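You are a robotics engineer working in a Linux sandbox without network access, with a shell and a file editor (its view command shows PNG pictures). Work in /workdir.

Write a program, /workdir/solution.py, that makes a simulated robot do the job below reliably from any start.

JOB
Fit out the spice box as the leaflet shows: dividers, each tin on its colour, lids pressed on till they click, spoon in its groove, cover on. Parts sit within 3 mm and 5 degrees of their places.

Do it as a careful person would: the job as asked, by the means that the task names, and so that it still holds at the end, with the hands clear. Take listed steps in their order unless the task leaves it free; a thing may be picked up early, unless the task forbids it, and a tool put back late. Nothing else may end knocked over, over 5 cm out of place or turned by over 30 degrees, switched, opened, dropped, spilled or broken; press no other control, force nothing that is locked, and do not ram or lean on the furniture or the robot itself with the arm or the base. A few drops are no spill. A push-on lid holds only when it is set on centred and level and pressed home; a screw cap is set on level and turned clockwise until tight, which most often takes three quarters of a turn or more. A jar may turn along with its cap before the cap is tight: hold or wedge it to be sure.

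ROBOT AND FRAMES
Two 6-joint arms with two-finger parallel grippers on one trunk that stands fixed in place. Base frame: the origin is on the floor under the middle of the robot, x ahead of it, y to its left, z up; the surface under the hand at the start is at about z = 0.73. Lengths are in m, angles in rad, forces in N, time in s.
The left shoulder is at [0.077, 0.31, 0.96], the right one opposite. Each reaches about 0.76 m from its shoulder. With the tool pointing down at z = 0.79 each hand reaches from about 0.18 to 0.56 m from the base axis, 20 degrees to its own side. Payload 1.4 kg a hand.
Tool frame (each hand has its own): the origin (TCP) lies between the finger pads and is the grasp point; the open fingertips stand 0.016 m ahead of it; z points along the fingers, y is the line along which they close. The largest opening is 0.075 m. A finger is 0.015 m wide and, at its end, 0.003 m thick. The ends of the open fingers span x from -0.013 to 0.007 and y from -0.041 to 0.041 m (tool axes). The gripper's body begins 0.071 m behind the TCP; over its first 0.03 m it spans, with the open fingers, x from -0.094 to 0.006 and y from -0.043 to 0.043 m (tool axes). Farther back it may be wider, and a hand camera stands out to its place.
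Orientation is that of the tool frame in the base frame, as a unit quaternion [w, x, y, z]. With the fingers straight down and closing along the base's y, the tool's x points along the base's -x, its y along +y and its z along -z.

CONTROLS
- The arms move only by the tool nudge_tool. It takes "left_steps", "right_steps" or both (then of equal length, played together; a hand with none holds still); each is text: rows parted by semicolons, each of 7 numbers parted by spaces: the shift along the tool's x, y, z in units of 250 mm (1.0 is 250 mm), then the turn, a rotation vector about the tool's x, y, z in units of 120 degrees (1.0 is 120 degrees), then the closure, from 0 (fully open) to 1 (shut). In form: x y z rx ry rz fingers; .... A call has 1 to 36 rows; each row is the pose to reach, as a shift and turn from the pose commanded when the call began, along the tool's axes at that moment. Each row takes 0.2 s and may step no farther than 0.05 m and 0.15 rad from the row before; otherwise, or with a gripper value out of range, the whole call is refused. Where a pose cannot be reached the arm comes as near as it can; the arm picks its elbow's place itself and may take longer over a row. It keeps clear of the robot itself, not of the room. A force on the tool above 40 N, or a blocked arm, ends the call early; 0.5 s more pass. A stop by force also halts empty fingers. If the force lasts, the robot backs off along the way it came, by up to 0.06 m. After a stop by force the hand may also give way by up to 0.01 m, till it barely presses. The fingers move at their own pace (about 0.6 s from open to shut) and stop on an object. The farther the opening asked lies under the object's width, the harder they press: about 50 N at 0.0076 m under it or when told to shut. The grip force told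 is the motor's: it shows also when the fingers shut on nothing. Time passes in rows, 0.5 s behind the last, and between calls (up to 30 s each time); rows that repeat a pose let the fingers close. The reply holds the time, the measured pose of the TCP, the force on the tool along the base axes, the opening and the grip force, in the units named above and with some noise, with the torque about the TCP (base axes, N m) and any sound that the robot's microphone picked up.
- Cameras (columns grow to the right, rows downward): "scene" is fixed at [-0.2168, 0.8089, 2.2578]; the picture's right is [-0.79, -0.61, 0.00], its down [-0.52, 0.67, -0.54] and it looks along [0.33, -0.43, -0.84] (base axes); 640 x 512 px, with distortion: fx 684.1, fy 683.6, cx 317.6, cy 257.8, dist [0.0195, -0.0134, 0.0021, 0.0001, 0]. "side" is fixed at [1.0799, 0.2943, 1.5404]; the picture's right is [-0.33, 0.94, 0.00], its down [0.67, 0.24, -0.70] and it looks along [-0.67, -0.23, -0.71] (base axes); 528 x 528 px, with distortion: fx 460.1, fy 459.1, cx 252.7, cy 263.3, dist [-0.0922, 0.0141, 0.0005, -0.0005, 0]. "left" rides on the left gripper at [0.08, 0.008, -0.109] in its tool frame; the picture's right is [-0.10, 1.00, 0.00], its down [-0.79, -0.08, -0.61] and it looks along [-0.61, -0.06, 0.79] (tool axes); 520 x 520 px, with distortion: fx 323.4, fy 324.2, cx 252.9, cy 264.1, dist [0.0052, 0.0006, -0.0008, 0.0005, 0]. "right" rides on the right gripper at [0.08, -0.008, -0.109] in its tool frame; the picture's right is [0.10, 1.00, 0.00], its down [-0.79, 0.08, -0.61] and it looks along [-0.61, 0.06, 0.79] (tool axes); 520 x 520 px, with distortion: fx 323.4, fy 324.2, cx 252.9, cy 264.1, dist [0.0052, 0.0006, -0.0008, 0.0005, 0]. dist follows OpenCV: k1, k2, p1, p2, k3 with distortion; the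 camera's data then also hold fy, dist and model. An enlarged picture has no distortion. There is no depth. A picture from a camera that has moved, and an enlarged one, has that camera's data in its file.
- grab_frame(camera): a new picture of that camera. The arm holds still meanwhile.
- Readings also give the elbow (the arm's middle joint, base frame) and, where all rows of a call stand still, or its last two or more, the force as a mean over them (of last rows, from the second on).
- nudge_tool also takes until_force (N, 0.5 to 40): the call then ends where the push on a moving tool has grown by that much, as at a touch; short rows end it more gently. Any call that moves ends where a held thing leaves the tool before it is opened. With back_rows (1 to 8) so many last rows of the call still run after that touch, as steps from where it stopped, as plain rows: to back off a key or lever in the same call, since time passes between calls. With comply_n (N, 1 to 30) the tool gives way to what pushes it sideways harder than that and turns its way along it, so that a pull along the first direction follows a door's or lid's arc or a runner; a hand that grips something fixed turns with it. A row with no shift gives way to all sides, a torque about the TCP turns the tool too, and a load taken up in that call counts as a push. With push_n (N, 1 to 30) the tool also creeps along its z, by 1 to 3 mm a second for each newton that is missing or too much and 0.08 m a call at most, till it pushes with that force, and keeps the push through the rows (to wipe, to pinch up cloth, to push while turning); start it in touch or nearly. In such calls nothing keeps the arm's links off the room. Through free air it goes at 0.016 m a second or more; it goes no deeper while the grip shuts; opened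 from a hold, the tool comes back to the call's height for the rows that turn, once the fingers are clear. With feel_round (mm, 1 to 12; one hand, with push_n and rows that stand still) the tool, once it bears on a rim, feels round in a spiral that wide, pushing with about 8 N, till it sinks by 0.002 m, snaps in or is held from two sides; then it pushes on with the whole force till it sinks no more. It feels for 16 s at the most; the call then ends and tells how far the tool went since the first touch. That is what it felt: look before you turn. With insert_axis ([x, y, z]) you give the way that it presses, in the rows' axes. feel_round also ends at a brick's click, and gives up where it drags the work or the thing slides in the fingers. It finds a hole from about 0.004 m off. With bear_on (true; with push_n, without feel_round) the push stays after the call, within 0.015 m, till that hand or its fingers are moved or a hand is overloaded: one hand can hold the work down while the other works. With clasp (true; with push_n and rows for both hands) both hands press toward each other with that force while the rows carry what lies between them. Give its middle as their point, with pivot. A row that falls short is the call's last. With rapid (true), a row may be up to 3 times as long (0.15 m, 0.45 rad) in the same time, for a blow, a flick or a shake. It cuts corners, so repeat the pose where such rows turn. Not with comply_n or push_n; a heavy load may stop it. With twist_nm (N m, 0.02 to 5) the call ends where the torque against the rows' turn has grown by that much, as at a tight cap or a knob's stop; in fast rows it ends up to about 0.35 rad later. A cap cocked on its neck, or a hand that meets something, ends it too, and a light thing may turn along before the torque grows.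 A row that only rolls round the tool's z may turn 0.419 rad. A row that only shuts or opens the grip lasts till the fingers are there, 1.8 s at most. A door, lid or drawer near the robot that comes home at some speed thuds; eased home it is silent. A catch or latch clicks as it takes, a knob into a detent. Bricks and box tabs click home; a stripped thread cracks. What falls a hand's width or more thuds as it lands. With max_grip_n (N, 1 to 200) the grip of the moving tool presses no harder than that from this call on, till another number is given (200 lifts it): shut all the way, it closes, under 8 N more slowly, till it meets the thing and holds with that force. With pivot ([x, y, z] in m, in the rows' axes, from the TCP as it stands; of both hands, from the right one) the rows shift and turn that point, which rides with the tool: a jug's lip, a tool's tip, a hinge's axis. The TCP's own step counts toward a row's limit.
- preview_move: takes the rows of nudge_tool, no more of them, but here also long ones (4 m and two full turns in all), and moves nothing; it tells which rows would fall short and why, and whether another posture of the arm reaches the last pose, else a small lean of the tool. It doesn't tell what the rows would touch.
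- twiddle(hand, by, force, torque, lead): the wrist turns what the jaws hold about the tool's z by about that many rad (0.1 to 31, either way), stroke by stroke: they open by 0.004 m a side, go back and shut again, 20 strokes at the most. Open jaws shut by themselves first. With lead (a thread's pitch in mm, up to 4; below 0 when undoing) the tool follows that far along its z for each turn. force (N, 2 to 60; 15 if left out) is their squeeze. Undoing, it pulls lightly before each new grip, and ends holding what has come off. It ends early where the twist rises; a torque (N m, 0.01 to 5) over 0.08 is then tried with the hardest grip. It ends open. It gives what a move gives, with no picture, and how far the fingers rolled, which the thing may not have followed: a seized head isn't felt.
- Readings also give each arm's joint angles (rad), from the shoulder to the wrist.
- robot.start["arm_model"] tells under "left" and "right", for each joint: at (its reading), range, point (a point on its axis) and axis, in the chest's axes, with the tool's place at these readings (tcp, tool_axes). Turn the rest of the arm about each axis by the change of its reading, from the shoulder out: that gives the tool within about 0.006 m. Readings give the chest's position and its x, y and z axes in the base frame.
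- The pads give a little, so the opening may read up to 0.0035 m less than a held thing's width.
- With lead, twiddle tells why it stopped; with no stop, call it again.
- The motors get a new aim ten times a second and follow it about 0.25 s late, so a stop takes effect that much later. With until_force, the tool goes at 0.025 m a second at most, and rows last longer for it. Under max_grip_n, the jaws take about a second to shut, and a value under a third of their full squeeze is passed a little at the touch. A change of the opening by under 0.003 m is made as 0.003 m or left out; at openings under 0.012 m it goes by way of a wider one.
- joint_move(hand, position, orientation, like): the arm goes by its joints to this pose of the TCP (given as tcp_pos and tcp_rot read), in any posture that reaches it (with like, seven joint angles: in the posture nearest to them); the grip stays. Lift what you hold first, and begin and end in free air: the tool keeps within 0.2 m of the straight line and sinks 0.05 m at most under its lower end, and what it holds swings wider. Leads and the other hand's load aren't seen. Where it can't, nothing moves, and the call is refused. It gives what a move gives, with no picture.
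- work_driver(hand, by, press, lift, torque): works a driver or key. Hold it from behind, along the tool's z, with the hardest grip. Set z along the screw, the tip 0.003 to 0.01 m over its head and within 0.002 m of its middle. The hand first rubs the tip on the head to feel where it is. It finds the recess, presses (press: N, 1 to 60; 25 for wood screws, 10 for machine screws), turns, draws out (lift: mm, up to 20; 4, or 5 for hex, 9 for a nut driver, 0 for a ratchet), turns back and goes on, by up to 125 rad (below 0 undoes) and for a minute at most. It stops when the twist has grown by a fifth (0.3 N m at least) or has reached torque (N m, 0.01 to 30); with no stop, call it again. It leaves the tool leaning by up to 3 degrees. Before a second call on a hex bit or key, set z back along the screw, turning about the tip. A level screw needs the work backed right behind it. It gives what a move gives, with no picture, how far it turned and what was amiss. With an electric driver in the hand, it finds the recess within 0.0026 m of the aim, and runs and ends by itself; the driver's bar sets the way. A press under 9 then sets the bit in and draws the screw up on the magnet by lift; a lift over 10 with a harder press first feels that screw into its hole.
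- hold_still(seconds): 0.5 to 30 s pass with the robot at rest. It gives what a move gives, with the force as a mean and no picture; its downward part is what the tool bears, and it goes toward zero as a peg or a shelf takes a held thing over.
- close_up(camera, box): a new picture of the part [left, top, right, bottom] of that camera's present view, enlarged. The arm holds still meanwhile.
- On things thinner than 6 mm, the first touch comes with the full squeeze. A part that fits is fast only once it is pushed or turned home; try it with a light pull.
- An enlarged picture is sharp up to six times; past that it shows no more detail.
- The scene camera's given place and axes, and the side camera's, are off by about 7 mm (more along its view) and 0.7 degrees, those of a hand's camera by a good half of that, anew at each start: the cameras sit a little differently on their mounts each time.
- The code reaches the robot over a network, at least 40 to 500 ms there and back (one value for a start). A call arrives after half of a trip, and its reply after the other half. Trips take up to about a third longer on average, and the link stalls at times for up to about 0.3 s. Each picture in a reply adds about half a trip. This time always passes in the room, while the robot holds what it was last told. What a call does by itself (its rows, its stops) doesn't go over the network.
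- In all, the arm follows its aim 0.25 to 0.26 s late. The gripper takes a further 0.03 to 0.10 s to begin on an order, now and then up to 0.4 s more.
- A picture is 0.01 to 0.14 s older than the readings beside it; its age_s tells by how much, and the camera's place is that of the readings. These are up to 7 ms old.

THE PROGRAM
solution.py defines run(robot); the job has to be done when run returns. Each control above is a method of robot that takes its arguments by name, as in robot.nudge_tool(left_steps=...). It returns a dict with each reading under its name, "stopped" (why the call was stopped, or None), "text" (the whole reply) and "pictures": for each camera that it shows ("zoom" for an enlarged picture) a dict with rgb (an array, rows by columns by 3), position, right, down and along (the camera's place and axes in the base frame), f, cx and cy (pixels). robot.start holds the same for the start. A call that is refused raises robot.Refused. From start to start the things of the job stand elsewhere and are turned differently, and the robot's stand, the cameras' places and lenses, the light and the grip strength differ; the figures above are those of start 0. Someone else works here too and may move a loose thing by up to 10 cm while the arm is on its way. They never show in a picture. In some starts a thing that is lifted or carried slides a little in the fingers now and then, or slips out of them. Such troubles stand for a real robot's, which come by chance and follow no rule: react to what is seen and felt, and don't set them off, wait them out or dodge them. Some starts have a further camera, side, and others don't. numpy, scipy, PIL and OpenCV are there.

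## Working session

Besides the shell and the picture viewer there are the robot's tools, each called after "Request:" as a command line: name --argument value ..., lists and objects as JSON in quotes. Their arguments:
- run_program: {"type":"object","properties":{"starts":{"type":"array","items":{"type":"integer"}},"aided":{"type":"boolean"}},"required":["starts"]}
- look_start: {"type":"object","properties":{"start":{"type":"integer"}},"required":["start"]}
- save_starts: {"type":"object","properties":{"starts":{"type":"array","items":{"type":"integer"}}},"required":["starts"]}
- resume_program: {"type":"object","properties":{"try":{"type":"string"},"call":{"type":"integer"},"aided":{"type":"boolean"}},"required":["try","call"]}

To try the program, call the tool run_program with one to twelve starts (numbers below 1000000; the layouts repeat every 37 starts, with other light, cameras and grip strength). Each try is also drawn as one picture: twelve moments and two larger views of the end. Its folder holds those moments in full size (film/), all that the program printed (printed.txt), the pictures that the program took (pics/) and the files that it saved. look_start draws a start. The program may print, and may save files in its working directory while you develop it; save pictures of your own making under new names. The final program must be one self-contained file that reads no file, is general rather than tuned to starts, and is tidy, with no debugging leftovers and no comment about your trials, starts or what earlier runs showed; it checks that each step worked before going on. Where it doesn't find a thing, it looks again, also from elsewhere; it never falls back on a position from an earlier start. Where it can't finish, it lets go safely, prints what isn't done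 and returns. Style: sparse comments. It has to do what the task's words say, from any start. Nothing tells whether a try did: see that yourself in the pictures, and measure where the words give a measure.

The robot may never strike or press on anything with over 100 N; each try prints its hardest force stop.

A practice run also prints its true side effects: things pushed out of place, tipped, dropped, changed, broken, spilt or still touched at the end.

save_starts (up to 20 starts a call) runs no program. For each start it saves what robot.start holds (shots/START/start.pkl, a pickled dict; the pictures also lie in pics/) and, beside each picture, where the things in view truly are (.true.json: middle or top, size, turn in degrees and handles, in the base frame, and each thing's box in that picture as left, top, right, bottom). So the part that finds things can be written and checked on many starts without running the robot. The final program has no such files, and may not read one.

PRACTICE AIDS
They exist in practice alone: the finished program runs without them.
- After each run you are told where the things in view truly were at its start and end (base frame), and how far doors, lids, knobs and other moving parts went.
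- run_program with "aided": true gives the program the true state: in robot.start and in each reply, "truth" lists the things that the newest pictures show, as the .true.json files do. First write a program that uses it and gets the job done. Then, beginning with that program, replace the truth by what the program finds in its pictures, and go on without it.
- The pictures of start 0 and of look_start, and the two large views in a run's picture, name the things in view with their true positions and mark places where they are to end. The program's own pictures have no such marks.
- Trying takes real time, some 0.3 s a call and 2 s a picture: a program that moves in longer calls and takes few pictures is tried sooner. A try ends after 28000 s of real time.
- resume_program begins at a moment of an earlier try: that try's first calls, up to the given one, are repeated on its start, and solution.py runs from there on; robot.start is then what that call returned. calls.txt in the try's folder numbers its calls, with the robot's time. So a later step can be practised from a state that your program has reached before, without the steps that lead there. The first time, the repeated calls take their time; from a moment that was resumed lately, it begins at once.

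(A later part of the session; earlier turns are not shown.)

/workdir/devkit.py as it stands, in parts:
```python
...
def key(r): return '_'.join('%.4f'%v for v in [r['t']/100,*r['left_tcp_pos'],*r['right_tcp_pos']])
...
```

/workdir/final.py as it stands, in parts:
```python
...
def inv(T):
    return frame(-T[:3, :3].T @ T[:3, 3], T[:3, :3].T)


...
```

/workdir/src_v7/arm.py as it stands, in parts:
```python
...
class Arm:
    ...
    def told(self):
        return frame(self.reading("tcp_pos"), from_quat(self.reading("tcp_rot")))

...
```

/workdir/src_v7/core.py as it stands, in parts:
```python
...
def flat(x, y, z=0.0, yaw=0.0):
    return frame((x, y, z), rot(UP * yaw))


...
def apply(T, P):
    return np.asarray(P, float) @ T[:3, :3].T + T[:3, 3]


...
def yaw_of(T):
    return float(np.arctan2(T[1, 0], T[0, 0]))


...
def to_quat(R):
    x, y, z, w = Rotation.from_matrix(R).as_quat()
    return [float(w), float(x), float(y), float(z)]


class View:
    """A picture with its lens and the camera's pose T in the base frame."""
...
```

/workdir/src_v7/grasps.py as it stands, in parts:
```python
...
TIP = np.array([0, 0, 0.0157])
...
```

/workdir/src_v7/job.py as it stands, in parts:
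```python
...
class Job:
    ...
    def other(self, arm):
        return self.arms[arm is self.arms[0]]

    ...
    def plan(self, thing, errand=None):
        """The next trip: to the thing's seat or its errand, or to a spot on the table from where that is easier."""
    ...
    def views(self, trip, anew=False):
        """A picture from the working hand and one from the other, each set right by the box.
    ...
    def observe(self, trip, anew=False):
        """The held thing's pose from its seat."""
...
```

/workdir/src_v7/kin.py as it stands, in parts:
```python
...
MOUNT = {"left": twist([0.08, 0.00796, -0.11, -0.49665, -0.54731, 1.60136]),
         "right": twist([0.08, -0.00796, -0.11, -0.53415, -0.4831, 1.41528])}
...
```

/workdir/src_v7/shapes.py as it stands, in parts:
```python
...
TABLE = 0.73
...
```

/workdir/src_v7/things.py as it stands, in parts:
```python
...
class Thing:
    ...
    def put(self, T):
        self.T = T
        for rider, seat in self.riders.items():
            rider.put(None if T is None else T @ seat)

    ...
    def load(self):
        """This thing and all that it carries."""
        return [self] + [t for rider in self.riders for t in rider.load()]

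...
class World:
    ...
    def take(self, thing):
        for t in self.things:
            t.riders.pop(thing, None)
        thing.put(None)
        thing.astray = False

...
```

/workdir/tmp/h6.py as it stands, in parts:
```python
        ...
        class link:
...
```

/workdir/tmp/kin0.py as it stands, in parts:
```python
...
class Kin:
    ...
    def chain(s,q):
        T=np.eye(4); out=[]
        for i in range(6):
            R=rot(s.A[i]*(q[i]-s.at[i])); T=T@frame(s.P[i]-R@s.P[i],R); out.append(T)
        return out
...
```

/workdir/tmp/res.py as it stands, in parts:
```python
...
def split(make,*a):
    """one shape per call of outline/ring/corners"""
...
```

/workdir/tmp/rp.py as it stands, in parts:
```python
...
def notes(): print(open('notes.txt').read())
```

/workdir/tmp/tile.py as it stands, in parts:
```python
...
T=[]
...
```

View /workdir/tmp/a.png

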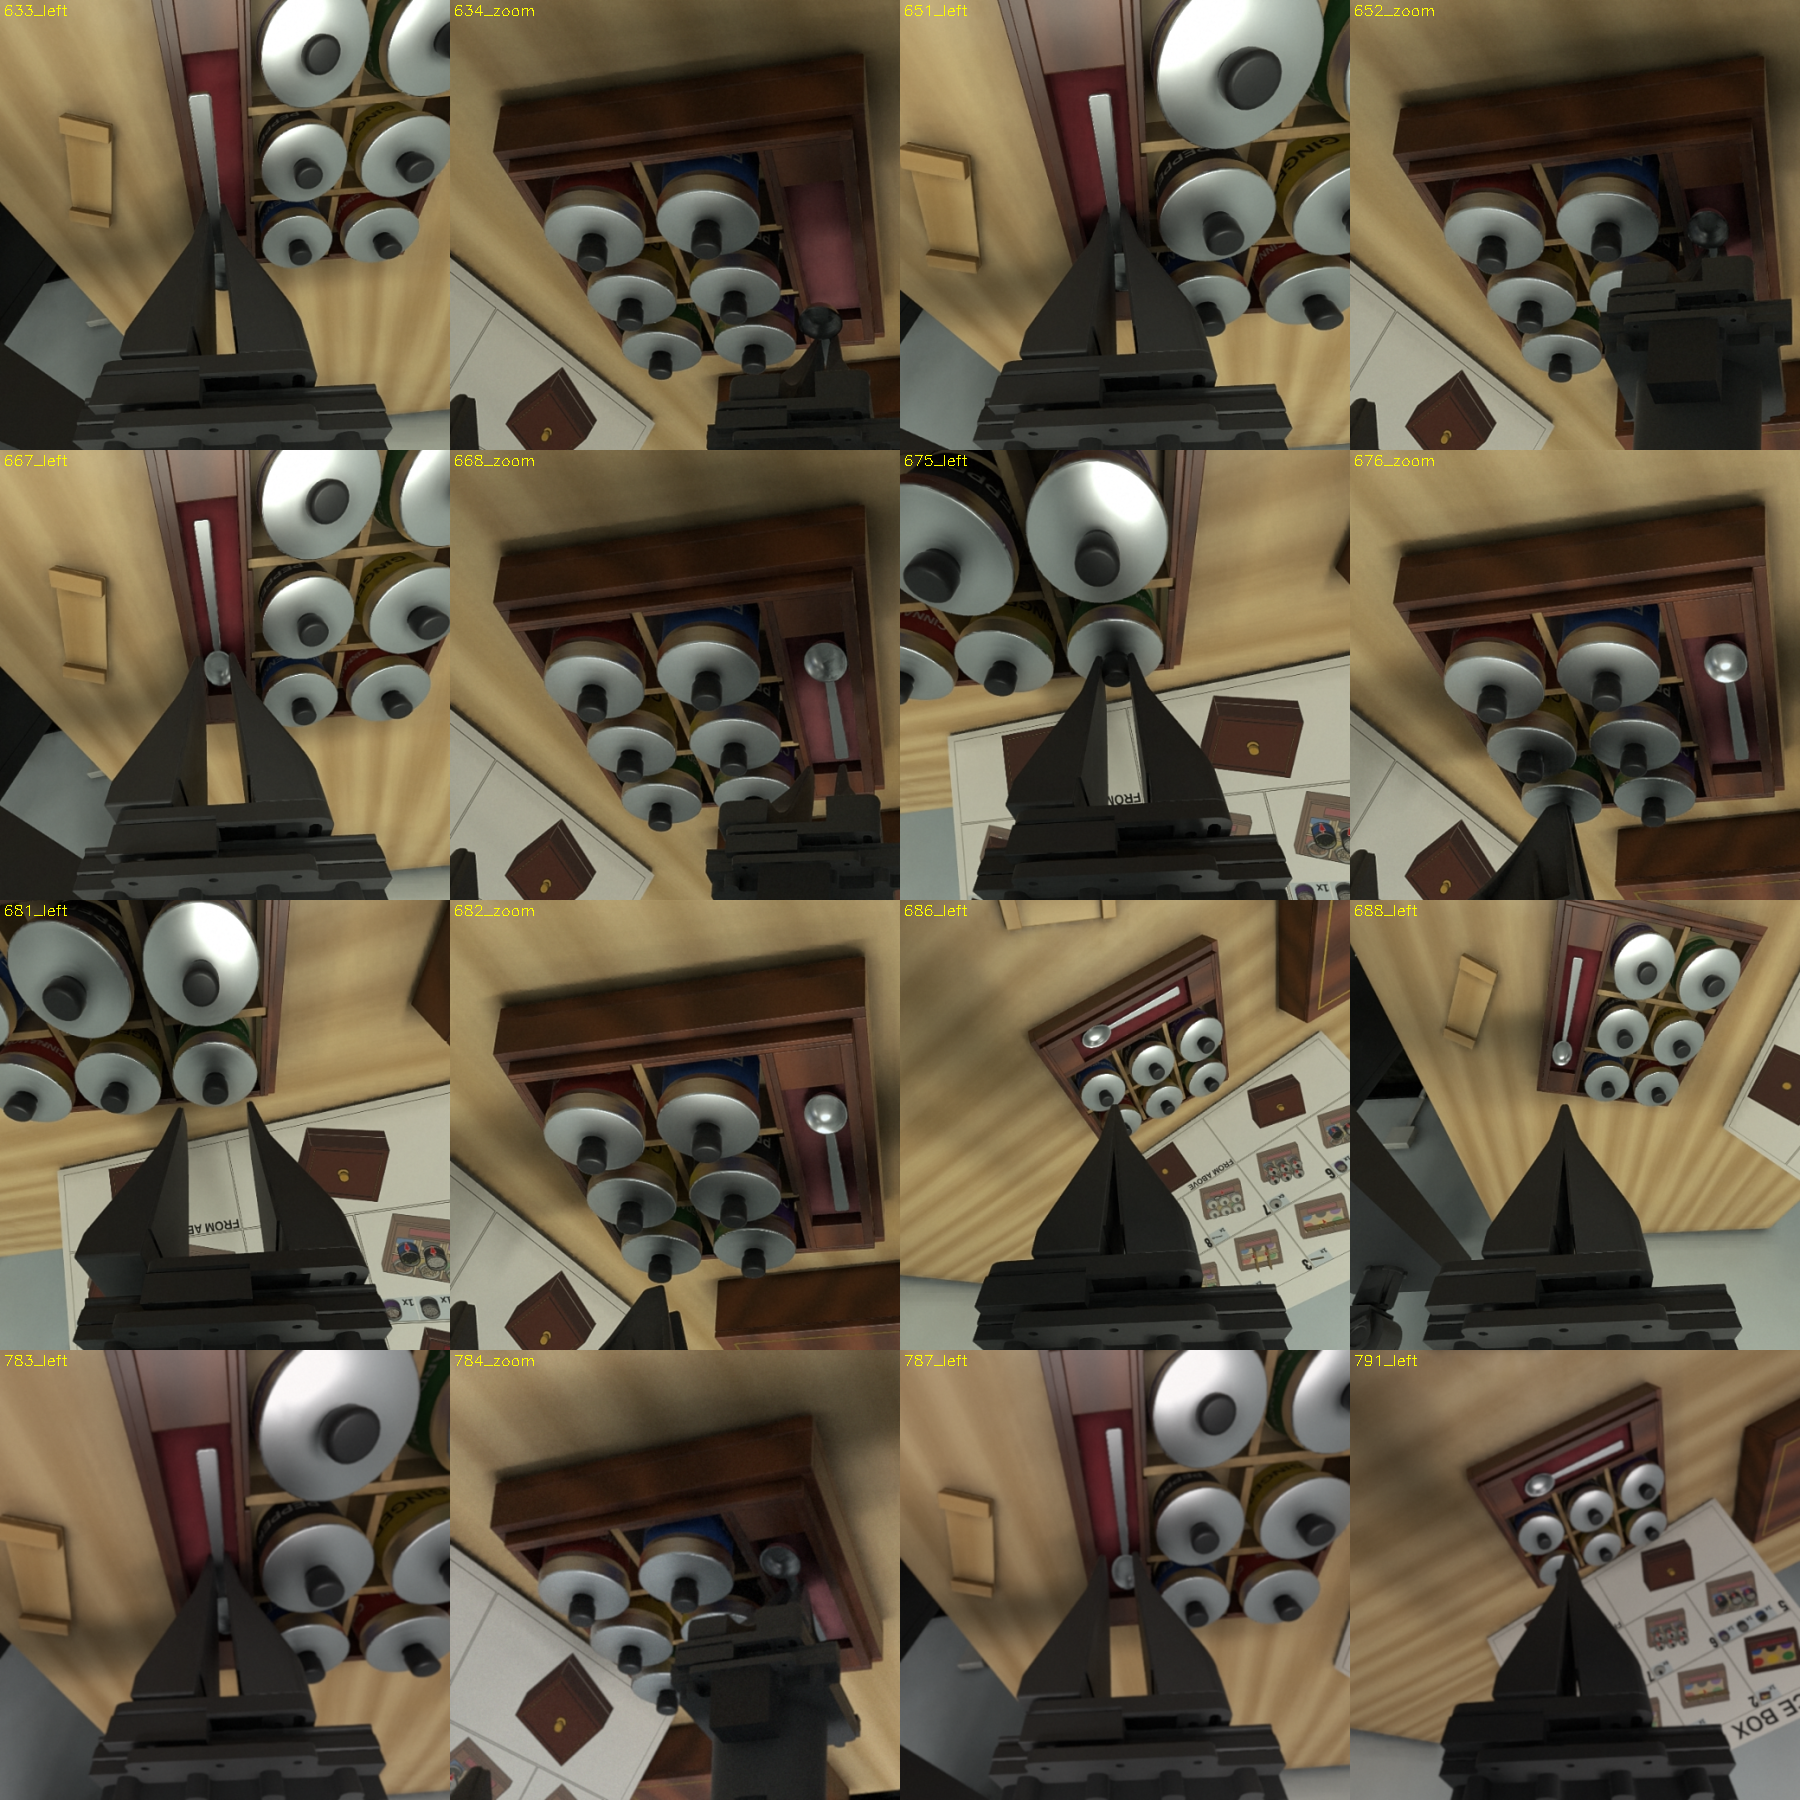

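```bash
cd /workdir && cat > tmp/sp.py <<'E'
import glob,sys,re
for d in sorted(sum([glob.glob(f'/workdir/runs/{r}*') for r in sys.argv[1:]],[])):
    try: L=open(d+'/notes.txt').read().split('\n')
    except: continue
    on=False; out=[]
    for l in L:
        if l and not l.startswith(' ') and not l.startswith(('TROUBLE','SHORT')):
            on=l.startswith('spoon') and ('final' in l or 'inside' in l)
            if on: out.append('\n   '+' '.join(l.split()[1:3]+l.split()[5:7]))
        elif on and l.startswith(('  obs','  rests')):
            w=l.split(); out.append(('R' if 'rests' in l else '')+'(%s %s %s)'%tuple(w[1:4]))
        elif on and l.startswith(('TROUBLE')): out.append(l[:50])
    print(d[-12:],*out)
E
./py tmp/sp.py 047 048 051
```

```text
/047_start42 
   left final lean 0 TROUBLE the spoon is not where it was c 711 
   left final lean 0 TROUBLE the left hand has lost its hold c 734 
   left final lean 0 (0.7 -3.5 64.2) (-1.3 -1.4 25.5) (-0.4 0.1 12.8) (-0.9 1.3 4.1) (1.2 -0.6 2.2) R(1.2 -0.6 1.4)
/047_start44 
   left final lean 0 (-0.7 -2.8 60.9) (-0.6 -2.1 26.8) (0.7 -2.0 12.1) (-0.9 1.6 2.7) (-1.1 1.3 1.7) R(-0.8 1.5 0.2)
/047_start46 
   left final lean 0 (1.1 -2.0 62.3) (0.2 -1.3 26.6) (-0.1 3.3 13.0) (-1.3 -1.5 0.9) (-0.3 -1.2 0.9) R(-0.3 -1.2 0.0)
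/047_start47 
   left final lean 0 (-1.4 0.2 63.5) (0.8 -1.0 25.3) (0.7 0.2 12.7) (-1.3 -0.9 4.0) (-0.0 1.2 5.6) R(0.0 1.1 0.5)
/047_start50 
   left final lean 10 (-0.1 0.7 64.5) (3.4 0.4 24.1) (-0.3 -0.8 13.7) (-2.3 -1.1 3.8) (-1.8 0.1 1.5) (2.0 1.0 1.5) (-1.1 1.1 1.4) R(-0.1 1.0 4.0)
/047_start52 
   left final lean 0 (-2.5 -0.4 61.9) (0.4 -0.9 24.8) (-0.6 -0.8 15.2) (-1.0 1.7 1.3) (-1.5 -1.0 1.2) (1.3 0.4 1.0) R(1.2 0.3 0.0)
/047_start54 
   left final lean 10 TROUBLE a pose is out of the left arm's reach c 71 
   left final lean 10 (1.9 3.9 62.8) (1.4 -0.2 27.7) (-2.5 -1.1 12.1) (-0.1 -0.8 1.3) R(-0.1 -0.7 0.5)
/047_start60 
   right final lean 46 (-13.5 -0.5 56.8) (-2.1 0.9 24.8) (2.0 0.1 16.6) (2.5 1.4 1.8) (1.1 -2.2 1.1) (-0.1 -1.0 1.8) R(-1.0 -1.0 1.0)
/047_start76 
   left final lean 20 TROUBLE the spoon is not where it was c 710 
   left final lean 10 (-2.8 -5.9 59.7) (0.1 -0.5 25.8) (0.4 0.6 11.5) (0.3 0.4 2.6) R(0.3 0.7 1.2)
/048_start59 
   left final lean 10 (-1.3 -0.5 60.1) (0.8 -2.2 26.2) (0.6 2.5 12.1) (-2.2 0.3 1.3) (0.2 -0.4 0.9) R(0.2 -0.3 0.3)
/048_start61 
   left final lean 0 (1.8 -0.4 59.2) (-0.8 0.6 25.8) (-0.0 -0.1 11.1) (0.5 0.3 2.3) R(0.7 0.2 0.4)
/048_start63 
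   left final lean 5 (-2.9 -0.3 61.8) (-0.3 -1.7 27.1) (0.1 -0.5 11.6) (-1.6 -0.3 1.3) (1.8 1.3 3.0) (-0.2 0.4 1.3) R(-0.1 0.2 0.4)
/048_start66 
   left final lean 5 (0.3 -1.1 62.3) (-0.0 -1.0 27.9) (0.3 -0.8 10.4) (0.0 1.6 4.5) (-1.9 -0.3 2.7) (-0.6 0.0 3.1) R(-0.0 0.3 2.0)
/048_start67 
   left final lean 0 (0.0 -2.3 62.0) (2.5 -0.0 27.5) (-0.1 0.9 11.7) (-0.9 0.2 3.4) R(-1.0 0.4 0.9)
/048_start68 
   left final lean 10 (0.3 2.6 62.3) (0.6 0.7 28.1) (-1.5 0.4 11.9) (0.7 0.1 1.8) R(-0.0 0.2 0.7)
/048_start70 
   left final lean 0 (-4.9 -0.6 63.5) (1.3 1.4 26.2) (0.7 -0.4 11.6) (0.0 -0.4 2.1) R(-0.3 -0.5 0.7)
/048_start72 
   left final lean 10 (-1.0 0.2 62.7) (2.6 0.5 27.7) (-0.5 -2.0 11.0) (0.1 -0.2 3.6) R(0.6 -0.3 0.6)
/048_start73 
   left final lean 15 (3.1 1.4 56.6) (-1.6 0.8 27.8) (-0.4 0.9 11.7) (1.4 1.0 1.0) (0.4 0.3 0.9) R(0.4 0.4 0.7)
051_start112 
   left final lean 5 (2.0 -1.2 63.1) (1.5 0.9 26.5) (0.9 1.4 11.8) (-0.4 -0.2 0.9) R(-0.6 -0.4 0.5)
051_start113 
   left final lean 15 (-2.5 -4.4 59.4) (-0.2 -0.9 25.8) (-0.3 -1.8 12.0) (0.1 0.8 3.4) R(0.0 0.3 0.7)
051_start117 
   left final lean 0 (0.5 -0.1 64.7) (0.6 -0.8 27.5) (1.2 -0.2 12.7) (0.5 0.4 3.7) R(0.4 0.5 0.4)
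051_start125 
   left final lean 0 (0.5 1.2 64.3) (-0.1 1.3 27.0) (-3.0 -0.8 11.4) (0.4 0.8 1.2) R(0.7 0.7 0.3)
```

```bash
cd /workdir && grep -n "^class View" -A62 src/core.py; cat runs/050_start117/pics/651_left.json; echo; cat runs/050_start117/pics/652_zoom.json; echo; grep -n "def gripper_parts" -B14 -A32 src/shapes.py src/kin.py src/plan0.py | cut -d- -f3- | head -90
```

```text
87:class View:
88-    """A picture with its lens and the camera's pose T in the base frame."""
89-
90-    def __init__(self, pic):
91-        self.rgb = np.asarray(pic["rgb"])
92-        self.img = self.rgb.astype(np.float32)
93-        self.h, self.w = self.rgb.shape[:2]
94-        self.f = np.array([pic["f"], pic.get("fy", pic["f"])], float)
95-        self.c = np.array([pic["cx"], pic["cy"]], float)
96-        self.dist = np.array(pic.get("dist", np.zeros(5)), float)
97-        axes = np.column_stack([pic["right"], pic["down"], pic["along"]])
98-        self.told = frame(pic["position"], orthonormal(axes))
99-        self.T = self.told
100-        self.blocked = np.zeros((self.h, self.w), np.uint8)
101-        self.tones = None
102-
103-    def pixels(self, Pc):
104-        """Pixels of points given in the camera's frame."""
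105-        xy = Pc[..., :2] / np.maximum(Pc[..., 2:], 1e-4)
106-        if self.dist.any():
107-            k1, k2, p1, p2, k3 = self.dist
108-            x, y = xy[..., 0], xy[..., 1]
109-            r2 = np.minimum(x * x + y * y, 2.0)
110-            s = 1 + r2 * (k1 + r2 * (k2 + r2 * k3))
111-            xy = np.stack([x * s + 2 * p1 * x * y + p2 * (r2 + 2 * x * x),
112-                           y * s + p1 * (r2 + 2 * y * y) + 2 * p2 * x * y], -1)
113-        return xy * self.f + self.c
114-
115-    def project(self, P):
116-        return self.pixels(apply(inv(self.T), P))
117-
118-    def bearings(self, uv):
119-        uv = np.asarray(uv, float)
120-        xy = (uv - self.c) / self.f
121-        for _ in range(6 if self.dist.any() else 0):
122-            xy = xy + (uv - self.pixels(np.concatenate([xy, np.ones_like(xy[..., :1])], -1))) / self.f
123-        return np.concatenate([xy, np.ones_like(xy[..., :1])], -1)
124-
125-    def on_plane(self, uv, z):
126-        d = self.bearings(uv) @ self.T[:3, :3].T
127-        return self.T[:3, 3] + d * (z - self.T[2, 3]) / np.minimum(d[..., 2:], -1e-3)
128-
129-    def clear(self, uv):
130-        """Which pixels lie in the picture and not behind the gripper."""
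131-        u, v = np.clip(uv[..., 0], 0, self.w - 1).astype(int), np.clip(uv[..., 1], 0, self.h - 1).astype(int)
132-        return (u > 1) & (u < self.w - 3) & (v > 1) & (v < self.h - 3) & (self.blocked[v, u] == 0)
133-
134-    def block(self, P, margin):
135-        """Mark the hull of these points as hidden."""
136-        P = apply(inv(self.T), P)
137-        P = P[P[:, 2] > 0.03 * np.hypot(P[:, 0], P[:, 1])]
138-        if len(P):
139-            hull = cv2.convexHull((P[:, :2] / P[:, 2:] * self.f + self.c).astype(np.int32))
140-            cv2.fillConvexPoly(self.blocked, hull, 1)
141-            cv2.polylines(self.blocked, [hull], True, 1, int(self.f[0] * margin))
142-
143-    def sample(self, uv, img=None):
144-        img = self.img if img is None else img
145-        uv = np.asarray(uv, np.float32)
146-        n = uv.size // 2
147-        grid = np.zeros((max(1, -(-n // 1024)) * 1024, 2), np.float32)
148-        grid[:n] = uv.reshape(-1, 2)
149-        out = cv2.remap(img, grid.reshape(-1, 1024, 2), None, cv2.INTER_LINEAR, borderMode=cv2.BORDER_REPLICATE)
{"position": [0.443, 0.1773, 0.886], "right": [0.94, -0.3408, 0.018], "down": [-0.2708, -0.713, 0.6467], "along": [-0.2076, -0.6128, -0.7625], "f": 323.4, "cx": 252.9, "cy": 264.1, "fy": 324.2, "dist": [0.0052, 0.0006, -0.0008, 0.0005, 0], "model": "radial", "age_s": 0.044}
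{"position": [0.2713, -0.2804, 1.0526], "right": [-0.8712, 0.4907, 0.0162], "down": [0.1469, 0.229, 0.9623], "along": [0.4685, 0.8407, -0.2717], "f": 1007.2, "cx": 298.6, "cy": 611.7, "age_s": 0.03}
         "blue": (0.06, -0.03), "black": (0.0, -0.03), "purple": (-0.06, -0.03)}
FINGER = np.array([[6.3, 23.5, -52.4], [5.5, 7.7, -12.4], [5.4, 2.9, 15.2], [4.4, 0.5, 15.7],
                   [-6.1, 0.5, 15.7], [-18.9, 0.45, 1.25], [-54, 2.7, -38.6]]) / 1000


def finger_shape(opening):
    s = Shape()
    for side in (1, -1):
        V = ((FINGER + [0, opening / 2, 0]) * [1, side, 1])[::side]
        for a, b in zip(V, V[1:]):
            s.line(a, b, [1, 0, 0], [1, 0, 0], crease=LIGHTER, step=0.0012 if max(a[2], b[2]) > 0.01 else 0.003)
    return s


src/shapes.py:22:def gripper_parts(opening):
    """Convex sets of points, in the tool's frame, that hold the fingers and the gripper's body."""
    parts = [np.array([[x, y, z] for x in (-0.09, 0.006) for y in (-0.05, 0.05) for z in (-0.069, -0.11)])]
    for side in (1, -1):
        V = np.vstack([FINGER, [[0.007, 0.002, -0.07], [0.007, 0.025, -0.07], [-0.07, 0.025, -0.07],
                                [-0.07, 0.002, -0.07], [0.0055, 0, -0.0124], [-0.031, 0, -0.0124]]])
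        V = (V + [0, opening / 2, 0]) * [1, side, 1]
        parts += [V[V[:, 2] > -0.013], V[V[:, 2] < -0.012]]
    return parts


@functools.cache
def hand_points(opening):
    """Points on the hand in the tool's frame, and how much room each one wants."""
    z = np.r_[15.7, 13:-12:-3, -16:-71:-9] / 1000
    back = np.interp(-z, -FINGER[4:, 2], FINGER[4:, 0])
    thick = np.interp(-z, -FINGER[2::-1, 2], FINGER[2::-1, 1])
    finger = np.array([[0.0055 + (b - 0.0055) * s, opening / 2 + t * k, h]
                       for h, b, t in zip(z, back, thick) for s in np.linspace(0, 1, 5) for k in (0, 1)])
    body = np.vstack([lattice((-0.094, -0.045, -0.2), (0.006, 0.045, -0.071), 0.022),
                      lattice((0.03, -0.03, -0.15), (0.1, 0.03, -0.1), 0.022)])
    finger = np.vstack([finger, lattice((-0.08, opening / 2, -0.08), (0, opening / 2 + 0.022, -0.065), 0.022)])
    P = np.vstack([finger, finger * [1, -1, 1], body])
    return P, np.clip(-0.1 * P[:, 2], 0, 0.01)


def lattice(low, high, step):
    axes = [np.linspace(a, b, int((b - a) / step + 1.5)) for a, b in zip(low, high)]
    return np.stack(np.meshgrid(*axes), -1).reshape(-1, len(axes))


def oblong(x0, x1, y0, y1):
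    return np.array([[x0, y0], [x1, y0], [x1, y1], [x0, y1]])
```

```bash
cd /workdir && cat > tmp/off.py <<'E'
"""offline replay of pictures of a final run on a checkpoint of a dev run of the same start"""
import sys; sys.path.insert(0,'/workdir')
from devkit import *
from job import *
import json, cv2, job as jobmod
def ck(run,name):
    L=pickle.load(open(glob.glob(f'/workdir/runs/{run}')[0]+'/log.pkl','rb'))
    best=None
    for i,(n,k,r,t) in enumerate(L):
        if 'left_tcp_pos' in r:
            f=f'/workdir/ck/{key(r)}.pkl'
            if os.path.exists(f):
                J,m,nm=pickle.load(open(f,'rb'))
                if nm==name: best=J
    return best
def pic(run,name):
    p=f'/workdir/runs/{run}/pics/{name}'; d=json.load(open(p+'.json')); d['rgb']=cv2.imread(p+'.png')[:,:,::-1].copy(); return d
class Fake:
    Refused=Exception
    def __init__(s,J,run): s.J,s.run,s.q,s.n=J,run,[],0; J.link.robot=s
    def count(s): return s.n
    def set(s,arm,name,opening=None):
        d=pic(s.run,name); T=View(d).told@inv(MOUNT[arm.name]); L=s.J.link.last
        L[arm.name+'_tcp_pos']=T[:3,3]; L[arm.name+'_tcp_rot']=to_quat(T[:3,:3]); arm.aim=T
        if opening is not None: L[arm.name+'_opening']=opening
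        if arm.lens is None or not name.endswith('zoom'): arm.lens=View(d)
        s.n=int(name.split('_')[0]); s.q.append(d)
    def grab_frame(s,camera): return {'pictures':{camera:s.q.pop(0)}}
    def close_up(s,camera,box): return {'pictures':{'zoom':s.q.pop(0)}}
jobmod.note=lambda *w:print(*w)
os.makedirs('/workdir/tmp/off',exist_ok=True); os.chdir('/workdir/tmp/off')
E
cat > tmp/o1.py <<'E'
from off import *
for st,seq in (('117',[(633,634),(636,637),(639,640),(642,643),(647,648),(651,652),(655,656),(659,660),(663,664)]),('125',[(753,754),(756,758),(760,761),(763,764),(767,768),(771,772),(775,776),(779,780),(783,784)])):
    J=ck('051_start'+st,'l14'); F=Fake(J,'050_start'+st); w=J.world
    trip=J.plan(w.spoon); print(trip.arm.name,np.degrees(trip.grasp.lean),trip.grasp.T[:3,3]*1e3)
    trip.held=inv(trip.grasp.T); w.take(w.spoon); trip.arm.holding=.001
    for a in J.arms: a.skew=np.eye(4)
    for k,(a,b) in enumerate(seq):
        F.set(trip.arm,f'{a}_left',.005); F.set(J.other(trip.arm),f'{b}_zoom',.075)
        J.observe(trip,k==0); print('      told',trip.arm.told()[:3,3]*1e3, 'tip',apply(inv(w.box.T@trip.seat)@trip.views[0].tool,TIP)*1e3)
E
cat py; PYTHONPATH=tmp ./py tmp/o1.py
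```

```text
#!/bin/bash
cd /workdir; PYTHONPATH=$PYTHONPATH:/workdir:/workdir/src exec python "$@"Traceback (most recent call last):
  File "/workdir/tmp/o1.py", line 1, in <module>
    from off import *
  File "/workdir/tmp/off.py", line 4, in <module>
    from job import *
  File "/workdir/src/job.py", line 1, in <module>
    from calib import *  #dev
    ^^^^^^^^^^^^^^^^^^^
  File "/workdir/src/calib.py", line 1, in <module>
    from arm import *  #dev
    ^^^^^^^^^^^^^^^^^
  File "/workdir/src/arm.py", line 1, in <module>
    from kin import *  #dev
    ^^^^^^^^^^^^^^^^^
  File "/workdir/src/kin.py", line 1, in <module>
    from core import *  #dev
    ^^^^^^^^^^^^^^^^^^
  File "/workdir/src/core.py", line 6, in <module>
    import cv2
ModuleNotFoundError: No module named 'cv2'
```

```bash
cd /workdir && ./py tmp/o1.py 2>&1 | cut -c1-210
```

```text
left 0.0 [ 5.   0.  15.7]
  obs -0.1 -2.8 62.2 0.0 -1.5 0.5 | 0.68/63 0.7 0.4 5.2 0.6 -1.3 0.2 | 0.83/407 1.3 -1.1 0.5 -0.1 0.2 -0.3 0.63/344 -0.3 -2.4 0.5 0.1 0.1 0.2 | F -1.5 c 634
      told [409.1  97.7 834.8] tip [ 4.3 -3.2 57. ]
  obs -1.2 -1.0 27.1 0.0 1.0 -0.2 | 0.80/74 -0.1 0.1 5.9 0.7 0.5 0.1 | 0.62/328 0.1 -0.0 -0.1 0.0 0.0 0.0 0.86/330 1.2 -0.1 -0.3 0.0 0.0 -0.1 | F -1.5 c 637
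      told [410.3  96.2 798.5] tip [ 3.9 -1.2 21.2]
  obs 2.1 -0.7 11.8 -0.0 -0.1 -0.2 | 0.87/81 -0.1 0.2 6.0 0.8 0.4 0.0 | 0.59/268 -0.0 -0.0 0.1 -0.0 0.1 0.0 0.86/280 -0.4 0.1 0.3 0.0 -0.0 -0.0 | F -1.5 c 640
      told [409.8  93.4 783.5] tip [ 7.2 -1.   5.8]
  obs 2.1 1.2 6.5 0.0 0.3 -0.2 | 0.86/80 -0.0 0.3 6.1 0.6 0.5 -0.0 | 0.58/251 0.0 -0.0 0.1 -0.0 0.1 0.0 0.89/260 -1.7 0.1 -0.4 -0.1 -0.1 0.1 | F -1.5 c 643
      told [412.   94.5 777.8] tip [7.1 0.9 0.4]
  obs -1.1 -3.2 5.4 0.0 0.7 -0.1 | 0.87/81 -0.2 0.3 6.6 0.8 0.8 -0.0 | 0.60/268 0.1 0.1 0.1 -0.0 0.1 -0.0 0.85/257 -0.7 0.7 1.1 -0.0 -0.0 0.1 | F -1.5 c 648
      told [409.2  98.7 777.1] tip [ 4.1 -3.6 -1.3]
  obs -0.6 4.3 8.7 0.0 0.2 -0.0 | 0.87/81 -0.3 0.3 6.6 0.5 0.9 -0.1 | 0.60/264 -0.0 -0.1 0.1 -0.0 0.1 0.0 0.91/274 0.3 -0.9 -1.1 -0.0 0.0 0.0 | F -1.5 c 652
      told [415.6  96.6 779.7] tip [4.8 4.  2.2]
  obs -3.0 -3.6 5.5 -0.0 0.5 0.0 | 0.88/81 -0.3 0.2 6.8 1.0 1.2 -0.1 | 0.60/269 0.1 0.1 0.1 -0.0 0.1 -0.0 0.78/250 1.9 0.5 0.5 0.1 0.0 -0.2 | F -1.5 c 656
      told [408.5  98.7 776.6] tip [ 2.4 -3.9 -1.2]
  obs 1.3 3.7 8.2 0.0 0.0 -0.1 | 0.86/80 -0.1 0.2 6.7 0.7 1.0 -0.1 | 0.61/269 0.1 -0.1 0.1 -0.0 0.1 0.0 0.87/277 0.5 -1.0 -0.3 -0.0 0.0 -0.1 | F -1.5 c 660
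      told [413.6  92.9 779.3] tip [6.6 3.4 1.6]
  obs 0.0 -4.3 5.6 0.0 0.7 -0.1 | 0.83/77 -0.4 0.2 6.8 1.0 1.3 -0.1 | 0.61/271 0.1 -0.1 0.1 -0.0 0.1 0.0 0.84/258 0.1 1.0 0.5 0.0 -0.0 -0.0 | F -1.5 c 664
      told [406.7  95.2 776.9] tip [ 5.5 -4.6 -1.1]
left 0.0 [ 5.   0.  15.7]
  obs 0.5 -1.2 62.3 0.0 0.2 -0.9 | 0.57/73 1.2 -0.1 1.3 0.3 0.5 0.0 | 0.78/405 -0.9 0.6 1.1 0.3 0.2 0.4 0.60/353 4.9 -2.5 2.3 0.1 -0.1 -0.4 | F -3.7 c 754
      told [452.2 146.4 837.5] tip [ 4.3 -1.2 61.1]
  obs -1.3 -0.2 26.4 0.0 0.0 -0.1 | 0.65/80 1.4 0.1 1.5 0.2 0.4 0.0 | 0.54/299 -0.1 -0.1 -0.1 0.0 -0.0 0.0 0.82/319 -0.2 0.5 0.2 0.0 0.0 -0.0 | F -3.7 c 758
      told [453.5 148.8 801.4] tip [ 2.4 -0.3 24.9]
  obs -1.4 -1.2 11.3 -0.0 -0.3 -0.0 | 0.79/91 1.6 0.1 1.1 0.4 0.1 0.1 | 0.53/286 -0.1 -0.0 -0.0 0.0 0.1 -0.0 0.82/291 2.4 -0.1 0.1 0.1 0.1 -0.2 | F -3.7 c 761
      told [452.1 147.1 786.6] tip [ 2.  -1.3 10.2]
  obs 0.2 1.8 2.8 -0.0 0.2 0.2 | 0.80/90 1.3 0.3 1.1 0.2 0.2 0.1 | 0.52/262 0.1 -0.0 -0.0 0.0 0.0 0.0 0.85/268 0.1 -0.3 0.0 0.0 -0.0 -0.0 | F -3.7 c 764
      told [454.4 144.8 778.1] tip [3.9 1.6 1.7]
  obs 1.0 1.7 1.6 -0.0 0.2 0.1 | 0.80/90 1.3 0.2 1.0 -0.2 0.5 0.1 | 0.53/265 -0.1 0.0 -0.1 -0.0 0.0 -0.0 0.83/244 -0.2 -0.2 -0.5 -0.0 0.0 0.0 | F -3.7 c 768
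      told [453.9 144.3 776.7] tip [4.7 1.5 0.7]
  obs -0.2 -3.2 1.0 -0.0 0.2 0.2 | 0.76/87 1.4 0.2 1.0 0.1 0.4 0.2 | 0.50/249 -0.1 -0.1 0.0 -0.0 0.1 -0.0 0.82/246 0.2 0.7 0.4 0.0 -0.0 0.0 | F -3.7 c 772
      told [449.7 146.  776.2] tip [ 3.4 -3.4  0. ]
  obs 1.5 1.8 2.4 0.0 0.1 -0.0 | 0.76/86 1.5 0.3 1.1 -0.2 0.4 0.2 | 0.53/266 0.1 -0.0 -0.0 0.0 0.0 0.0 0.82/240 -1.8 -0.2 -0.4 -0.0 -0.0 0.1 | F -3.7 c 776
      told [454.4 145.5 777.3] tip [4.9 1.6 1.3]
  obs -0.9 -3.4 0.8 0.0 0.3 -0.0 | 0.84/94 1.5 0.2 1.2 0.1 0.3 0.1 | 0.53/266 0.0 -0.0 0.0 -0.0 0.1 -0.0 0.81/241 -0.7 0.9 0.2 0.0 -0.1 0.1 | F -3.7 c 780
      told [450.4 148.7 775.7] tip [ 2.6 -3.6 -0.4]
  obs 0.8 4.4 1.9 -0.0 0.1 0.1 | 0.80/84 1.3 0.2 1.0 -0.4 0.6 0.1 | 0.50/251 0.0 0.0 -0.0 -0.0 0.0 -0.0 0.85/266 0.9 -0.9 -0.1 0.0 0.1 -0.1 | F -3.7 c 784
      told [457.  145.5 777.1] tip [4.5 4.2 1. ]
```

```bash
cd /workdir && sed -n 281,286p src/job.py; tail -135 runs/050_start113/calls.txt | awk '{printf "%s:%s:%s ", $1,int($2),substr($4,1,1)}'; echo;  ls runs/050_start113/pics | grep png | sort -n | tail -62 | tr '\n' ' ' | sed 's/.png//g'; cat src/plan0.py
```

```text
    def sight(self, trip, within, views=()):
        """Place anew the thing that the hand is about to take; returns the tool's pose for the grasp."""
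        world, thing = self.world, trip.thing
        view, turn = trip.arm.look(), inv(thing.stand(thing.T)) @ trip.source
        if thing in world.rack.riders and within > 0.01:
293:773:n 294:775:n 295:777:n 296:781:n 297:786:n 298:787:g 299:787:c 300:791:n 301:792:g 302:792:c 303:798:n 304:798:g 305:799:c 306:803:n 307:803:g 308:804:c 309:806:n 310:810:n 311:810:g 312:811:c 313:813:n 314:815:n 315:816:g 316:816:c 317:822:n 318:829:n 319:830:g 320:834:n 321:834:g 322:836:n 323:837:n 324:839:n 325:842:n 326:843:n 327:844:j 328:848:n 329:849:g 330:854:n 331:854:g 332:863:n 333:867:n 334:868:j 335:869:g 336:873:n 337:874:g 338:881:n 339:885:n 340:886:g 341:892:n 342:892:g 343:909:n 344:909:g 345:915:n 346:915:g 347:931:n 348:931:g 349:937:n 350:938:g 351:954:n 352:954:g 353:960:n 354:961:g 355:976:n 356:977:g 357:982:n 358:983:g 359:998:n 360:999:g 361:1005:n 362:1005:g 363:1020:n 364:1020:g 365:1026:n 366:1027:g 367:1042:n 368:1043:g 369:1048:n 370:1049:g 371:1063:n 372:1063:g 373:1069:n 374:1069:g 375:1085:n 376:1085:g 377:1091:n 378:1091:g 379:1105:n 380:1105:g 381:1111:n 382:1112:g 383:1127:n 384:1128:g 385:1133:n 386:1134:g 387:1147:n 388:1148:g 389:1154:n 390:1154:g 391:1168:n 392:1169:g 393:1174:n 394:1175:g 395:1189:n 396:1190:g 397:1195:n 398:1196:g 399:1211:n 400:1212:g 401:1217:n 402:1218:g 403:1233:n 404:1234:g 405:1240:n 406:1240:g 407:1256:n 408:1257:g 409:1263:n 410:1263:g 411:1279:n 412:1279:g 413:1285:n 414:1286:g 415:1301:n 416:1301:g 417:1307:n 418:1308:g 419:1324:n 420:1324:g 421:1330:n 422:1331:g 423:1346:n 424:1346:g 425:1352:n 426:1353:g 427:1366:n 
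343_right 344_zoom 346_right 347_zoom 349_right 350_zoom 353_right 354_zoom 357_right 358_zoom 361_right 362_zoom 365_right 367_right 376_right 378_right 382_left 384_left 387_right 389_right 392_right 394_right 396_right 398_right 400_right 403_right 405_right 407_right 409_right 411_right 414_right 416_right 418_right 420_right 422_right 424_right 427_right 429_right 431_right 433_right 435_right 437_right 440_right 442_right 444_right 446_right 448_right 450_right 453_right 455_right 457_right 459_right 461_right 463_right 466_right 468_right 470_right 472_right 474_right 476_right 478_right 481_right from arm import *  #dev

SURVEY = {"left": [(0.3, 0.1, 0.2), (0.3, 0.1, -0.15), (-0.4, -0.3, -0.15), (-0.4, -0.3, 0.3), (-0.9, -0.8, 0.1)],
          "right": [(0.2, -0.25, 0.3), (0.2, -0.1, -0.15), (0.8, 0.5, -0.15), (0.8, 0.3, 0.3), (0.8, 0.8, 0.25)]}
PARK = {"left": (0.27, 0.43, 1.0), "right": (0.29, -0.31, 1.0)}
WATCH = {"left": [(0.29, 0.47, 1.05), (0.21, 0.3, 1.05)], "right": [(0.28, -0.28, 1.05), (0.49, -0.26, 1.01)]}
SEARCH = [(0.33, 0.42), (0.52, 0.42), (0.3, 0.15), (0.5, 0.15), (0.3, -0.08), (0.55, -0.08), (0.3, -0.3), (0.58, -0.3)]


def survey_pose(arm, bearing, yaw, lean):
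    r = 0.29 + 0.2 * lean
    return frame(np.r_[arm.chain.base + r * np.array([np.cos(bearing), np.sin(bearing)]), 0.97], pointing(yaw, lean))


def park_pose(arm):
    return frame(PARK[arm.name], pointing(0, 0.1))


def watch_pose(arm, eye, point):
    way = point - eye
    R = pointing(np.arctan2(way[1], way[0]), np.arctan2(np.hypot(*way[:2]), -way[2]) - 0.32)
    return frame(eye - R @ arm.mount[:3, 3], R)


def gazing(arm, point, R, distance, row=130):
    """The tool's pose with these axes from which its camera has the point in the given row."""
    ray = R @ arm.mount[:3, :3] @ unit([0, (row - 264) / 324, 1])
    return frame(point - distance * ray - R @ arm.mount[:3, 3], R)


def calibration_poses(arm, centre, count):
    """Poses that see the box and together tell the most about the arm's errors."""
    rng = np.random.default_rng(0)
    bearing = np.arctan2(*(centre[:2] - arm.chain.base)[::-1])
    poses = []
    for yaw, lean, side, distance in rng.uniform([-1.7, -0.25, -0.5, 0.25], [1.7, 0.55, 0.5, 0.36], (1500, 4)):
        T = gazing(arm, centre, pointing(bearing + yaw, lean) @ rot([side, 0, 0]), distance)
        steep = (T @ arm.mount)[2, 3] - centre[2] > 0.72 * distance
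        if steep and T[2, 3] > TABLE + 0.14 and 0.27 < T[0, 3] < centre[0] + 0.02 and arm.reaches(T, 0.12):
            poses.append(T)
    rows = [arm.sensitivity(T)[1] * ERROR_SPREAD / np.repeat([0.0007, 0.002], 3)[:, None] for T in poses[:120]]
    info, chosen = np.eye(len(ERROR_SPREAD)), []
    for _ in range(count):
        best = int(np.argmax([np.linalg.slogdet(info + J.T @ J)[1] for J in rows]))
        J = rows.pop(best)
        info += J.T @ J
        chosen.append(poses.pop(best))
    return sorted(chosen, key=lambda T: arm.chain.joints(T)[5])
```

View /workdir/runs/050_start113/film.png

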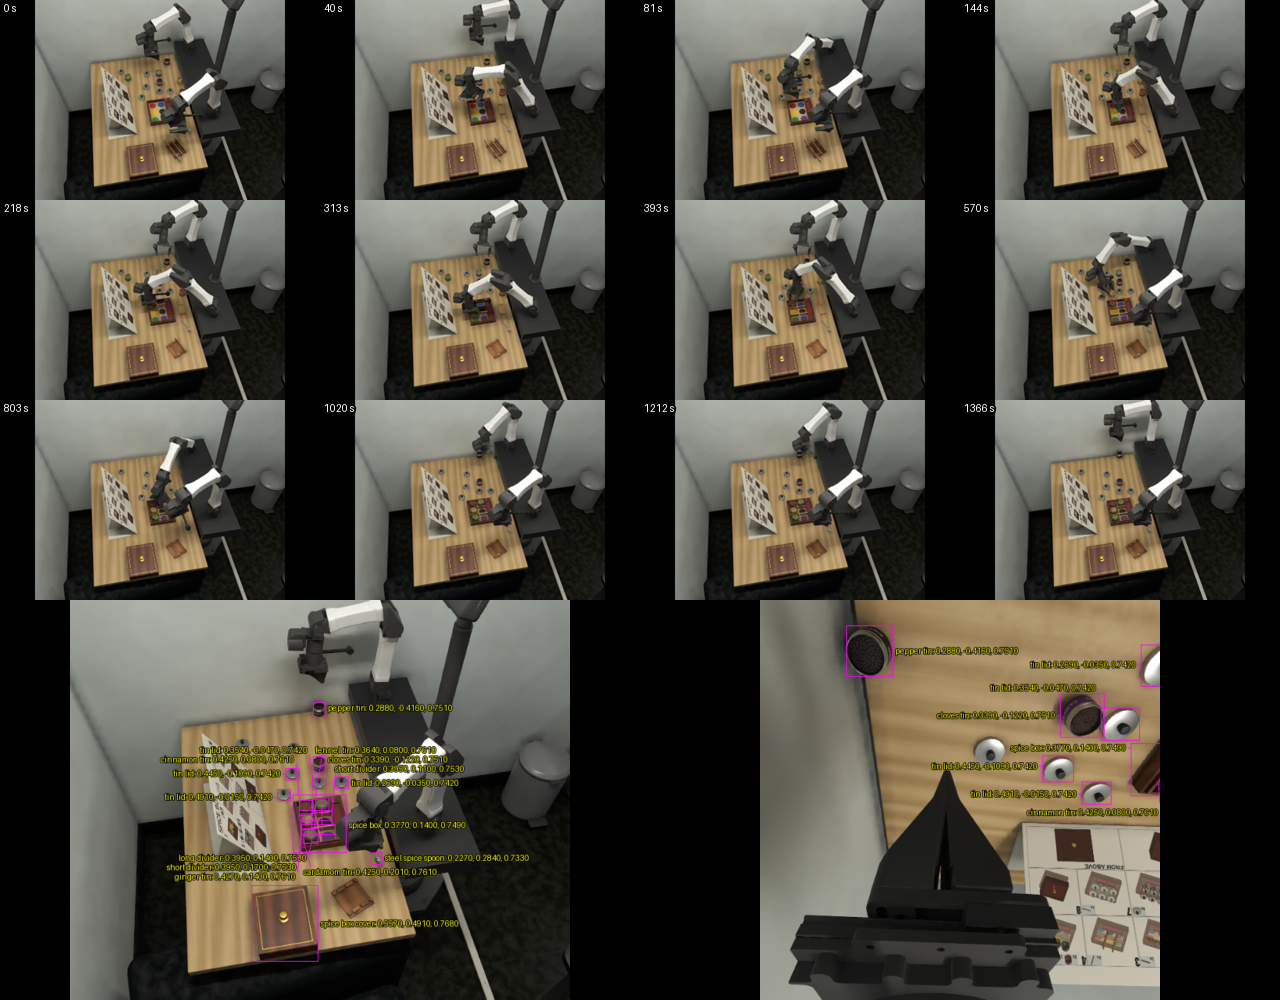

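```bash
cd /workdir && P=runs/050_start113/pics; ./py tmp/tile.py tmp/a.png 4 400 $(for f in 365_right 367_right 376_right 378_right 382_left 384_left 387_right 389_right; do echo $P/$f.png; done) && cat > tmp/o2.py <<'E'
from off import *
import job
J=ck('051_start113','t6'); F=Fake(J,'050_start113'); w=J.world; print('wall',w.wall)
t=[t for t in w.tins if t.colour=='black'][0]; print(t.T[:3,3])
for y in (-.416,-.41,-.40,-.39,-.38):
    t.put(flat(.288,y,TABLE))
    try: tr=J.plan(t); print(y,tr.arm.name,tr.cost,np.degrees(tr.grasp.lean),tr.final,np.degrees(yaw_of(tr.source)))
    except Trouble as e: print(y,e)
print(J.arms[1].chain.__dict__.keys()); print(np.degrees(J.arms[1].chain.range) if hasattr(J.arms[1].chain,'range') else '')
E
./py tmp/o2.py; cat src/kin.py | sed -n 1,80p
```

```text
wall -0.4279999999999995
[ 0.2 -0.3  0.7]
-0.416 the black tin is out of reach
-0.41 the black tin is out of reach
-0.4 right 2.9081841052908706 45.0 False -90.00000000000001
-0.39 right 2.2043336539497216 40.00000000000001 False -90.00000000000001
-0.38 right 1.6554973330715648 40.00000000000001 False -90.00000000000001
dict_keys(['at', 'range', 'point', 'axis', 'tip', 'base', 'wrist'])
[[-148.  173.]
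 [ -88.  118.]
 [   2.  175.]
 [ -88.   88.]
 [   2.  178.]
 [-118.  118.]]
from core import *  #dev

MOUNT = {"left": twist([0.08, 0.00796, -0.11, -0.49665, -0.54731, 1.60136]),
         "right": twist([0.08, -0.00796, -0.11, -0.53415, -0.4831, 1.41528])}
JOINTS = [0, 1, 3, 4, 5, 6]
STRETCHED = np.array([0, np.pi / 2, 0, 0, np.pi / 2, 0])
DOWN = np.diag([-1.0, 1.0, -1.0])


def pointing(yaw, lean=0.0):
    """Tool axes with the camera looking toward yaw and the fingers leaning that way."""
    return rot(UP * yaw) @ rot([0, -lean, 0]) @ DOWN


class Chain:
    """One arm's kinematics as its motors know them."""

    def __init__(self, start, name):
        m = start["arm_model"][name]
        chest = np.round(start["chest position"], 3)
        self.at = np.array(m["at"])[JOINTS]
        self.range = np.array(m["range"])[JOINTS]
        self.point = np.array(m["point"])[JOINTS] + chest
        self.axis = unit(np.array(m["axis"])[JOINTS])
        self.tip = frame(np.array(m["tcp"]) + chest, orthonormal(np.array(m["tool_axes"]).T))
        links = self.links(STRETCHED)
        self.point = np.array([apply(T, p) for T, p in zip(links, self.point)])
        self.axis = np.round([T[:3, :3] @ a for T, a in zip(links, self.axis)])
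        tip = links[-1] @ self.tip
        self.tip, self.at = frame(tip[:3, 3], np.round(tip[:3, :3])), STRETCHED
        self.base = self.point[0, :2].copy()
        self.wrist = apply(inv(self.tip), [self.point[4, 0], self.point[5, 1], self.point[5, 2]])

    def links(self, q):
        T, out = np.eye(4), []
        for p, a, turn in zip(self.point, self.axis, q - self.at):
            R = rot(a * turn)
            T = T @ frame(p - R @ p, R)
            out.append(T)
        return out

    def fk(self, q):
        return self.links(q)[-1] @ self.tip

    def axes(self, q):
        links = self.links(q)
        return (np.array([apply(T, p) for T, p in zip(links, self.point)]),
                np.array([T[:3, :3] @ a for T, a in zip(links, self.axis)]), links[-1] @ self.tip)

    def jacobian(self, q):
        P, A, T = self.axes(q)
        return np.vstack([np.cross(A, T[:3, 3] - P).T, A.T])

    def joints(self, T):
        P = self.point
        W = apply(T, self.wrist)
        az = np.arctan2(W[1] - P[0, 1], W[0] - P[0, 0])
        R = rot(-UP * az) @ T[:3, :3]
        pitch, side = np.arctan2(-R[2, 2], R[0, 2]), np.arcsin(np.clip(R[1, 2], -1, 1))
        hand = P[4, 0] - P[3, 0]
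        x = np.hypot(*(W[:2] - P[0, :2])) - (P[1, 0] - P[0, 0]) - hand * np.cos(pitch)
        z = W[2] - P[1, 2] + hand * np.sin(pitch)
        a, fore = P[2, 0] - P[1, 0], P[3] - P[2]
        b = np.hypot(fore[0], fore[2])
        c = np.clip((x * x + z * z - a * a - b * b) / (2 * a * b), -1, 1)
        bend = np.arccos(c)
        upper = np.arctan2(-z, x) - np.arctan2(b * np.sin(bend), a + b * c)
        elbow = bend + np.arctan2(fore[2], fore[0])
        rest = (rot([0, pitch, 0]) @ rot(UP * side)).T @ R @ self.tip[:3, :3].T
        roll = np.arctan2(rest[2, 1], rest[1, 1])
        return STRETCHED + [az * self.axis[0, 2], upper, elbow, wrap(pitch - upper - elbow),
                            side * self.axis[4, 2], roll * self.axis[5, 0]]

    def slack(self, q):
        """How far the joints are from a limit, or the elbow from being straight."""
        return min(*(q - self.range[:, 0]), *(self.range[:, 1] - q), (self.bend(q) - 0.26) / 2.7)

    def bend(self, q):
        fore = self.point[3] - self.point[2]
        return q[2] - np.arctan2(fore[2], fore[0])
```

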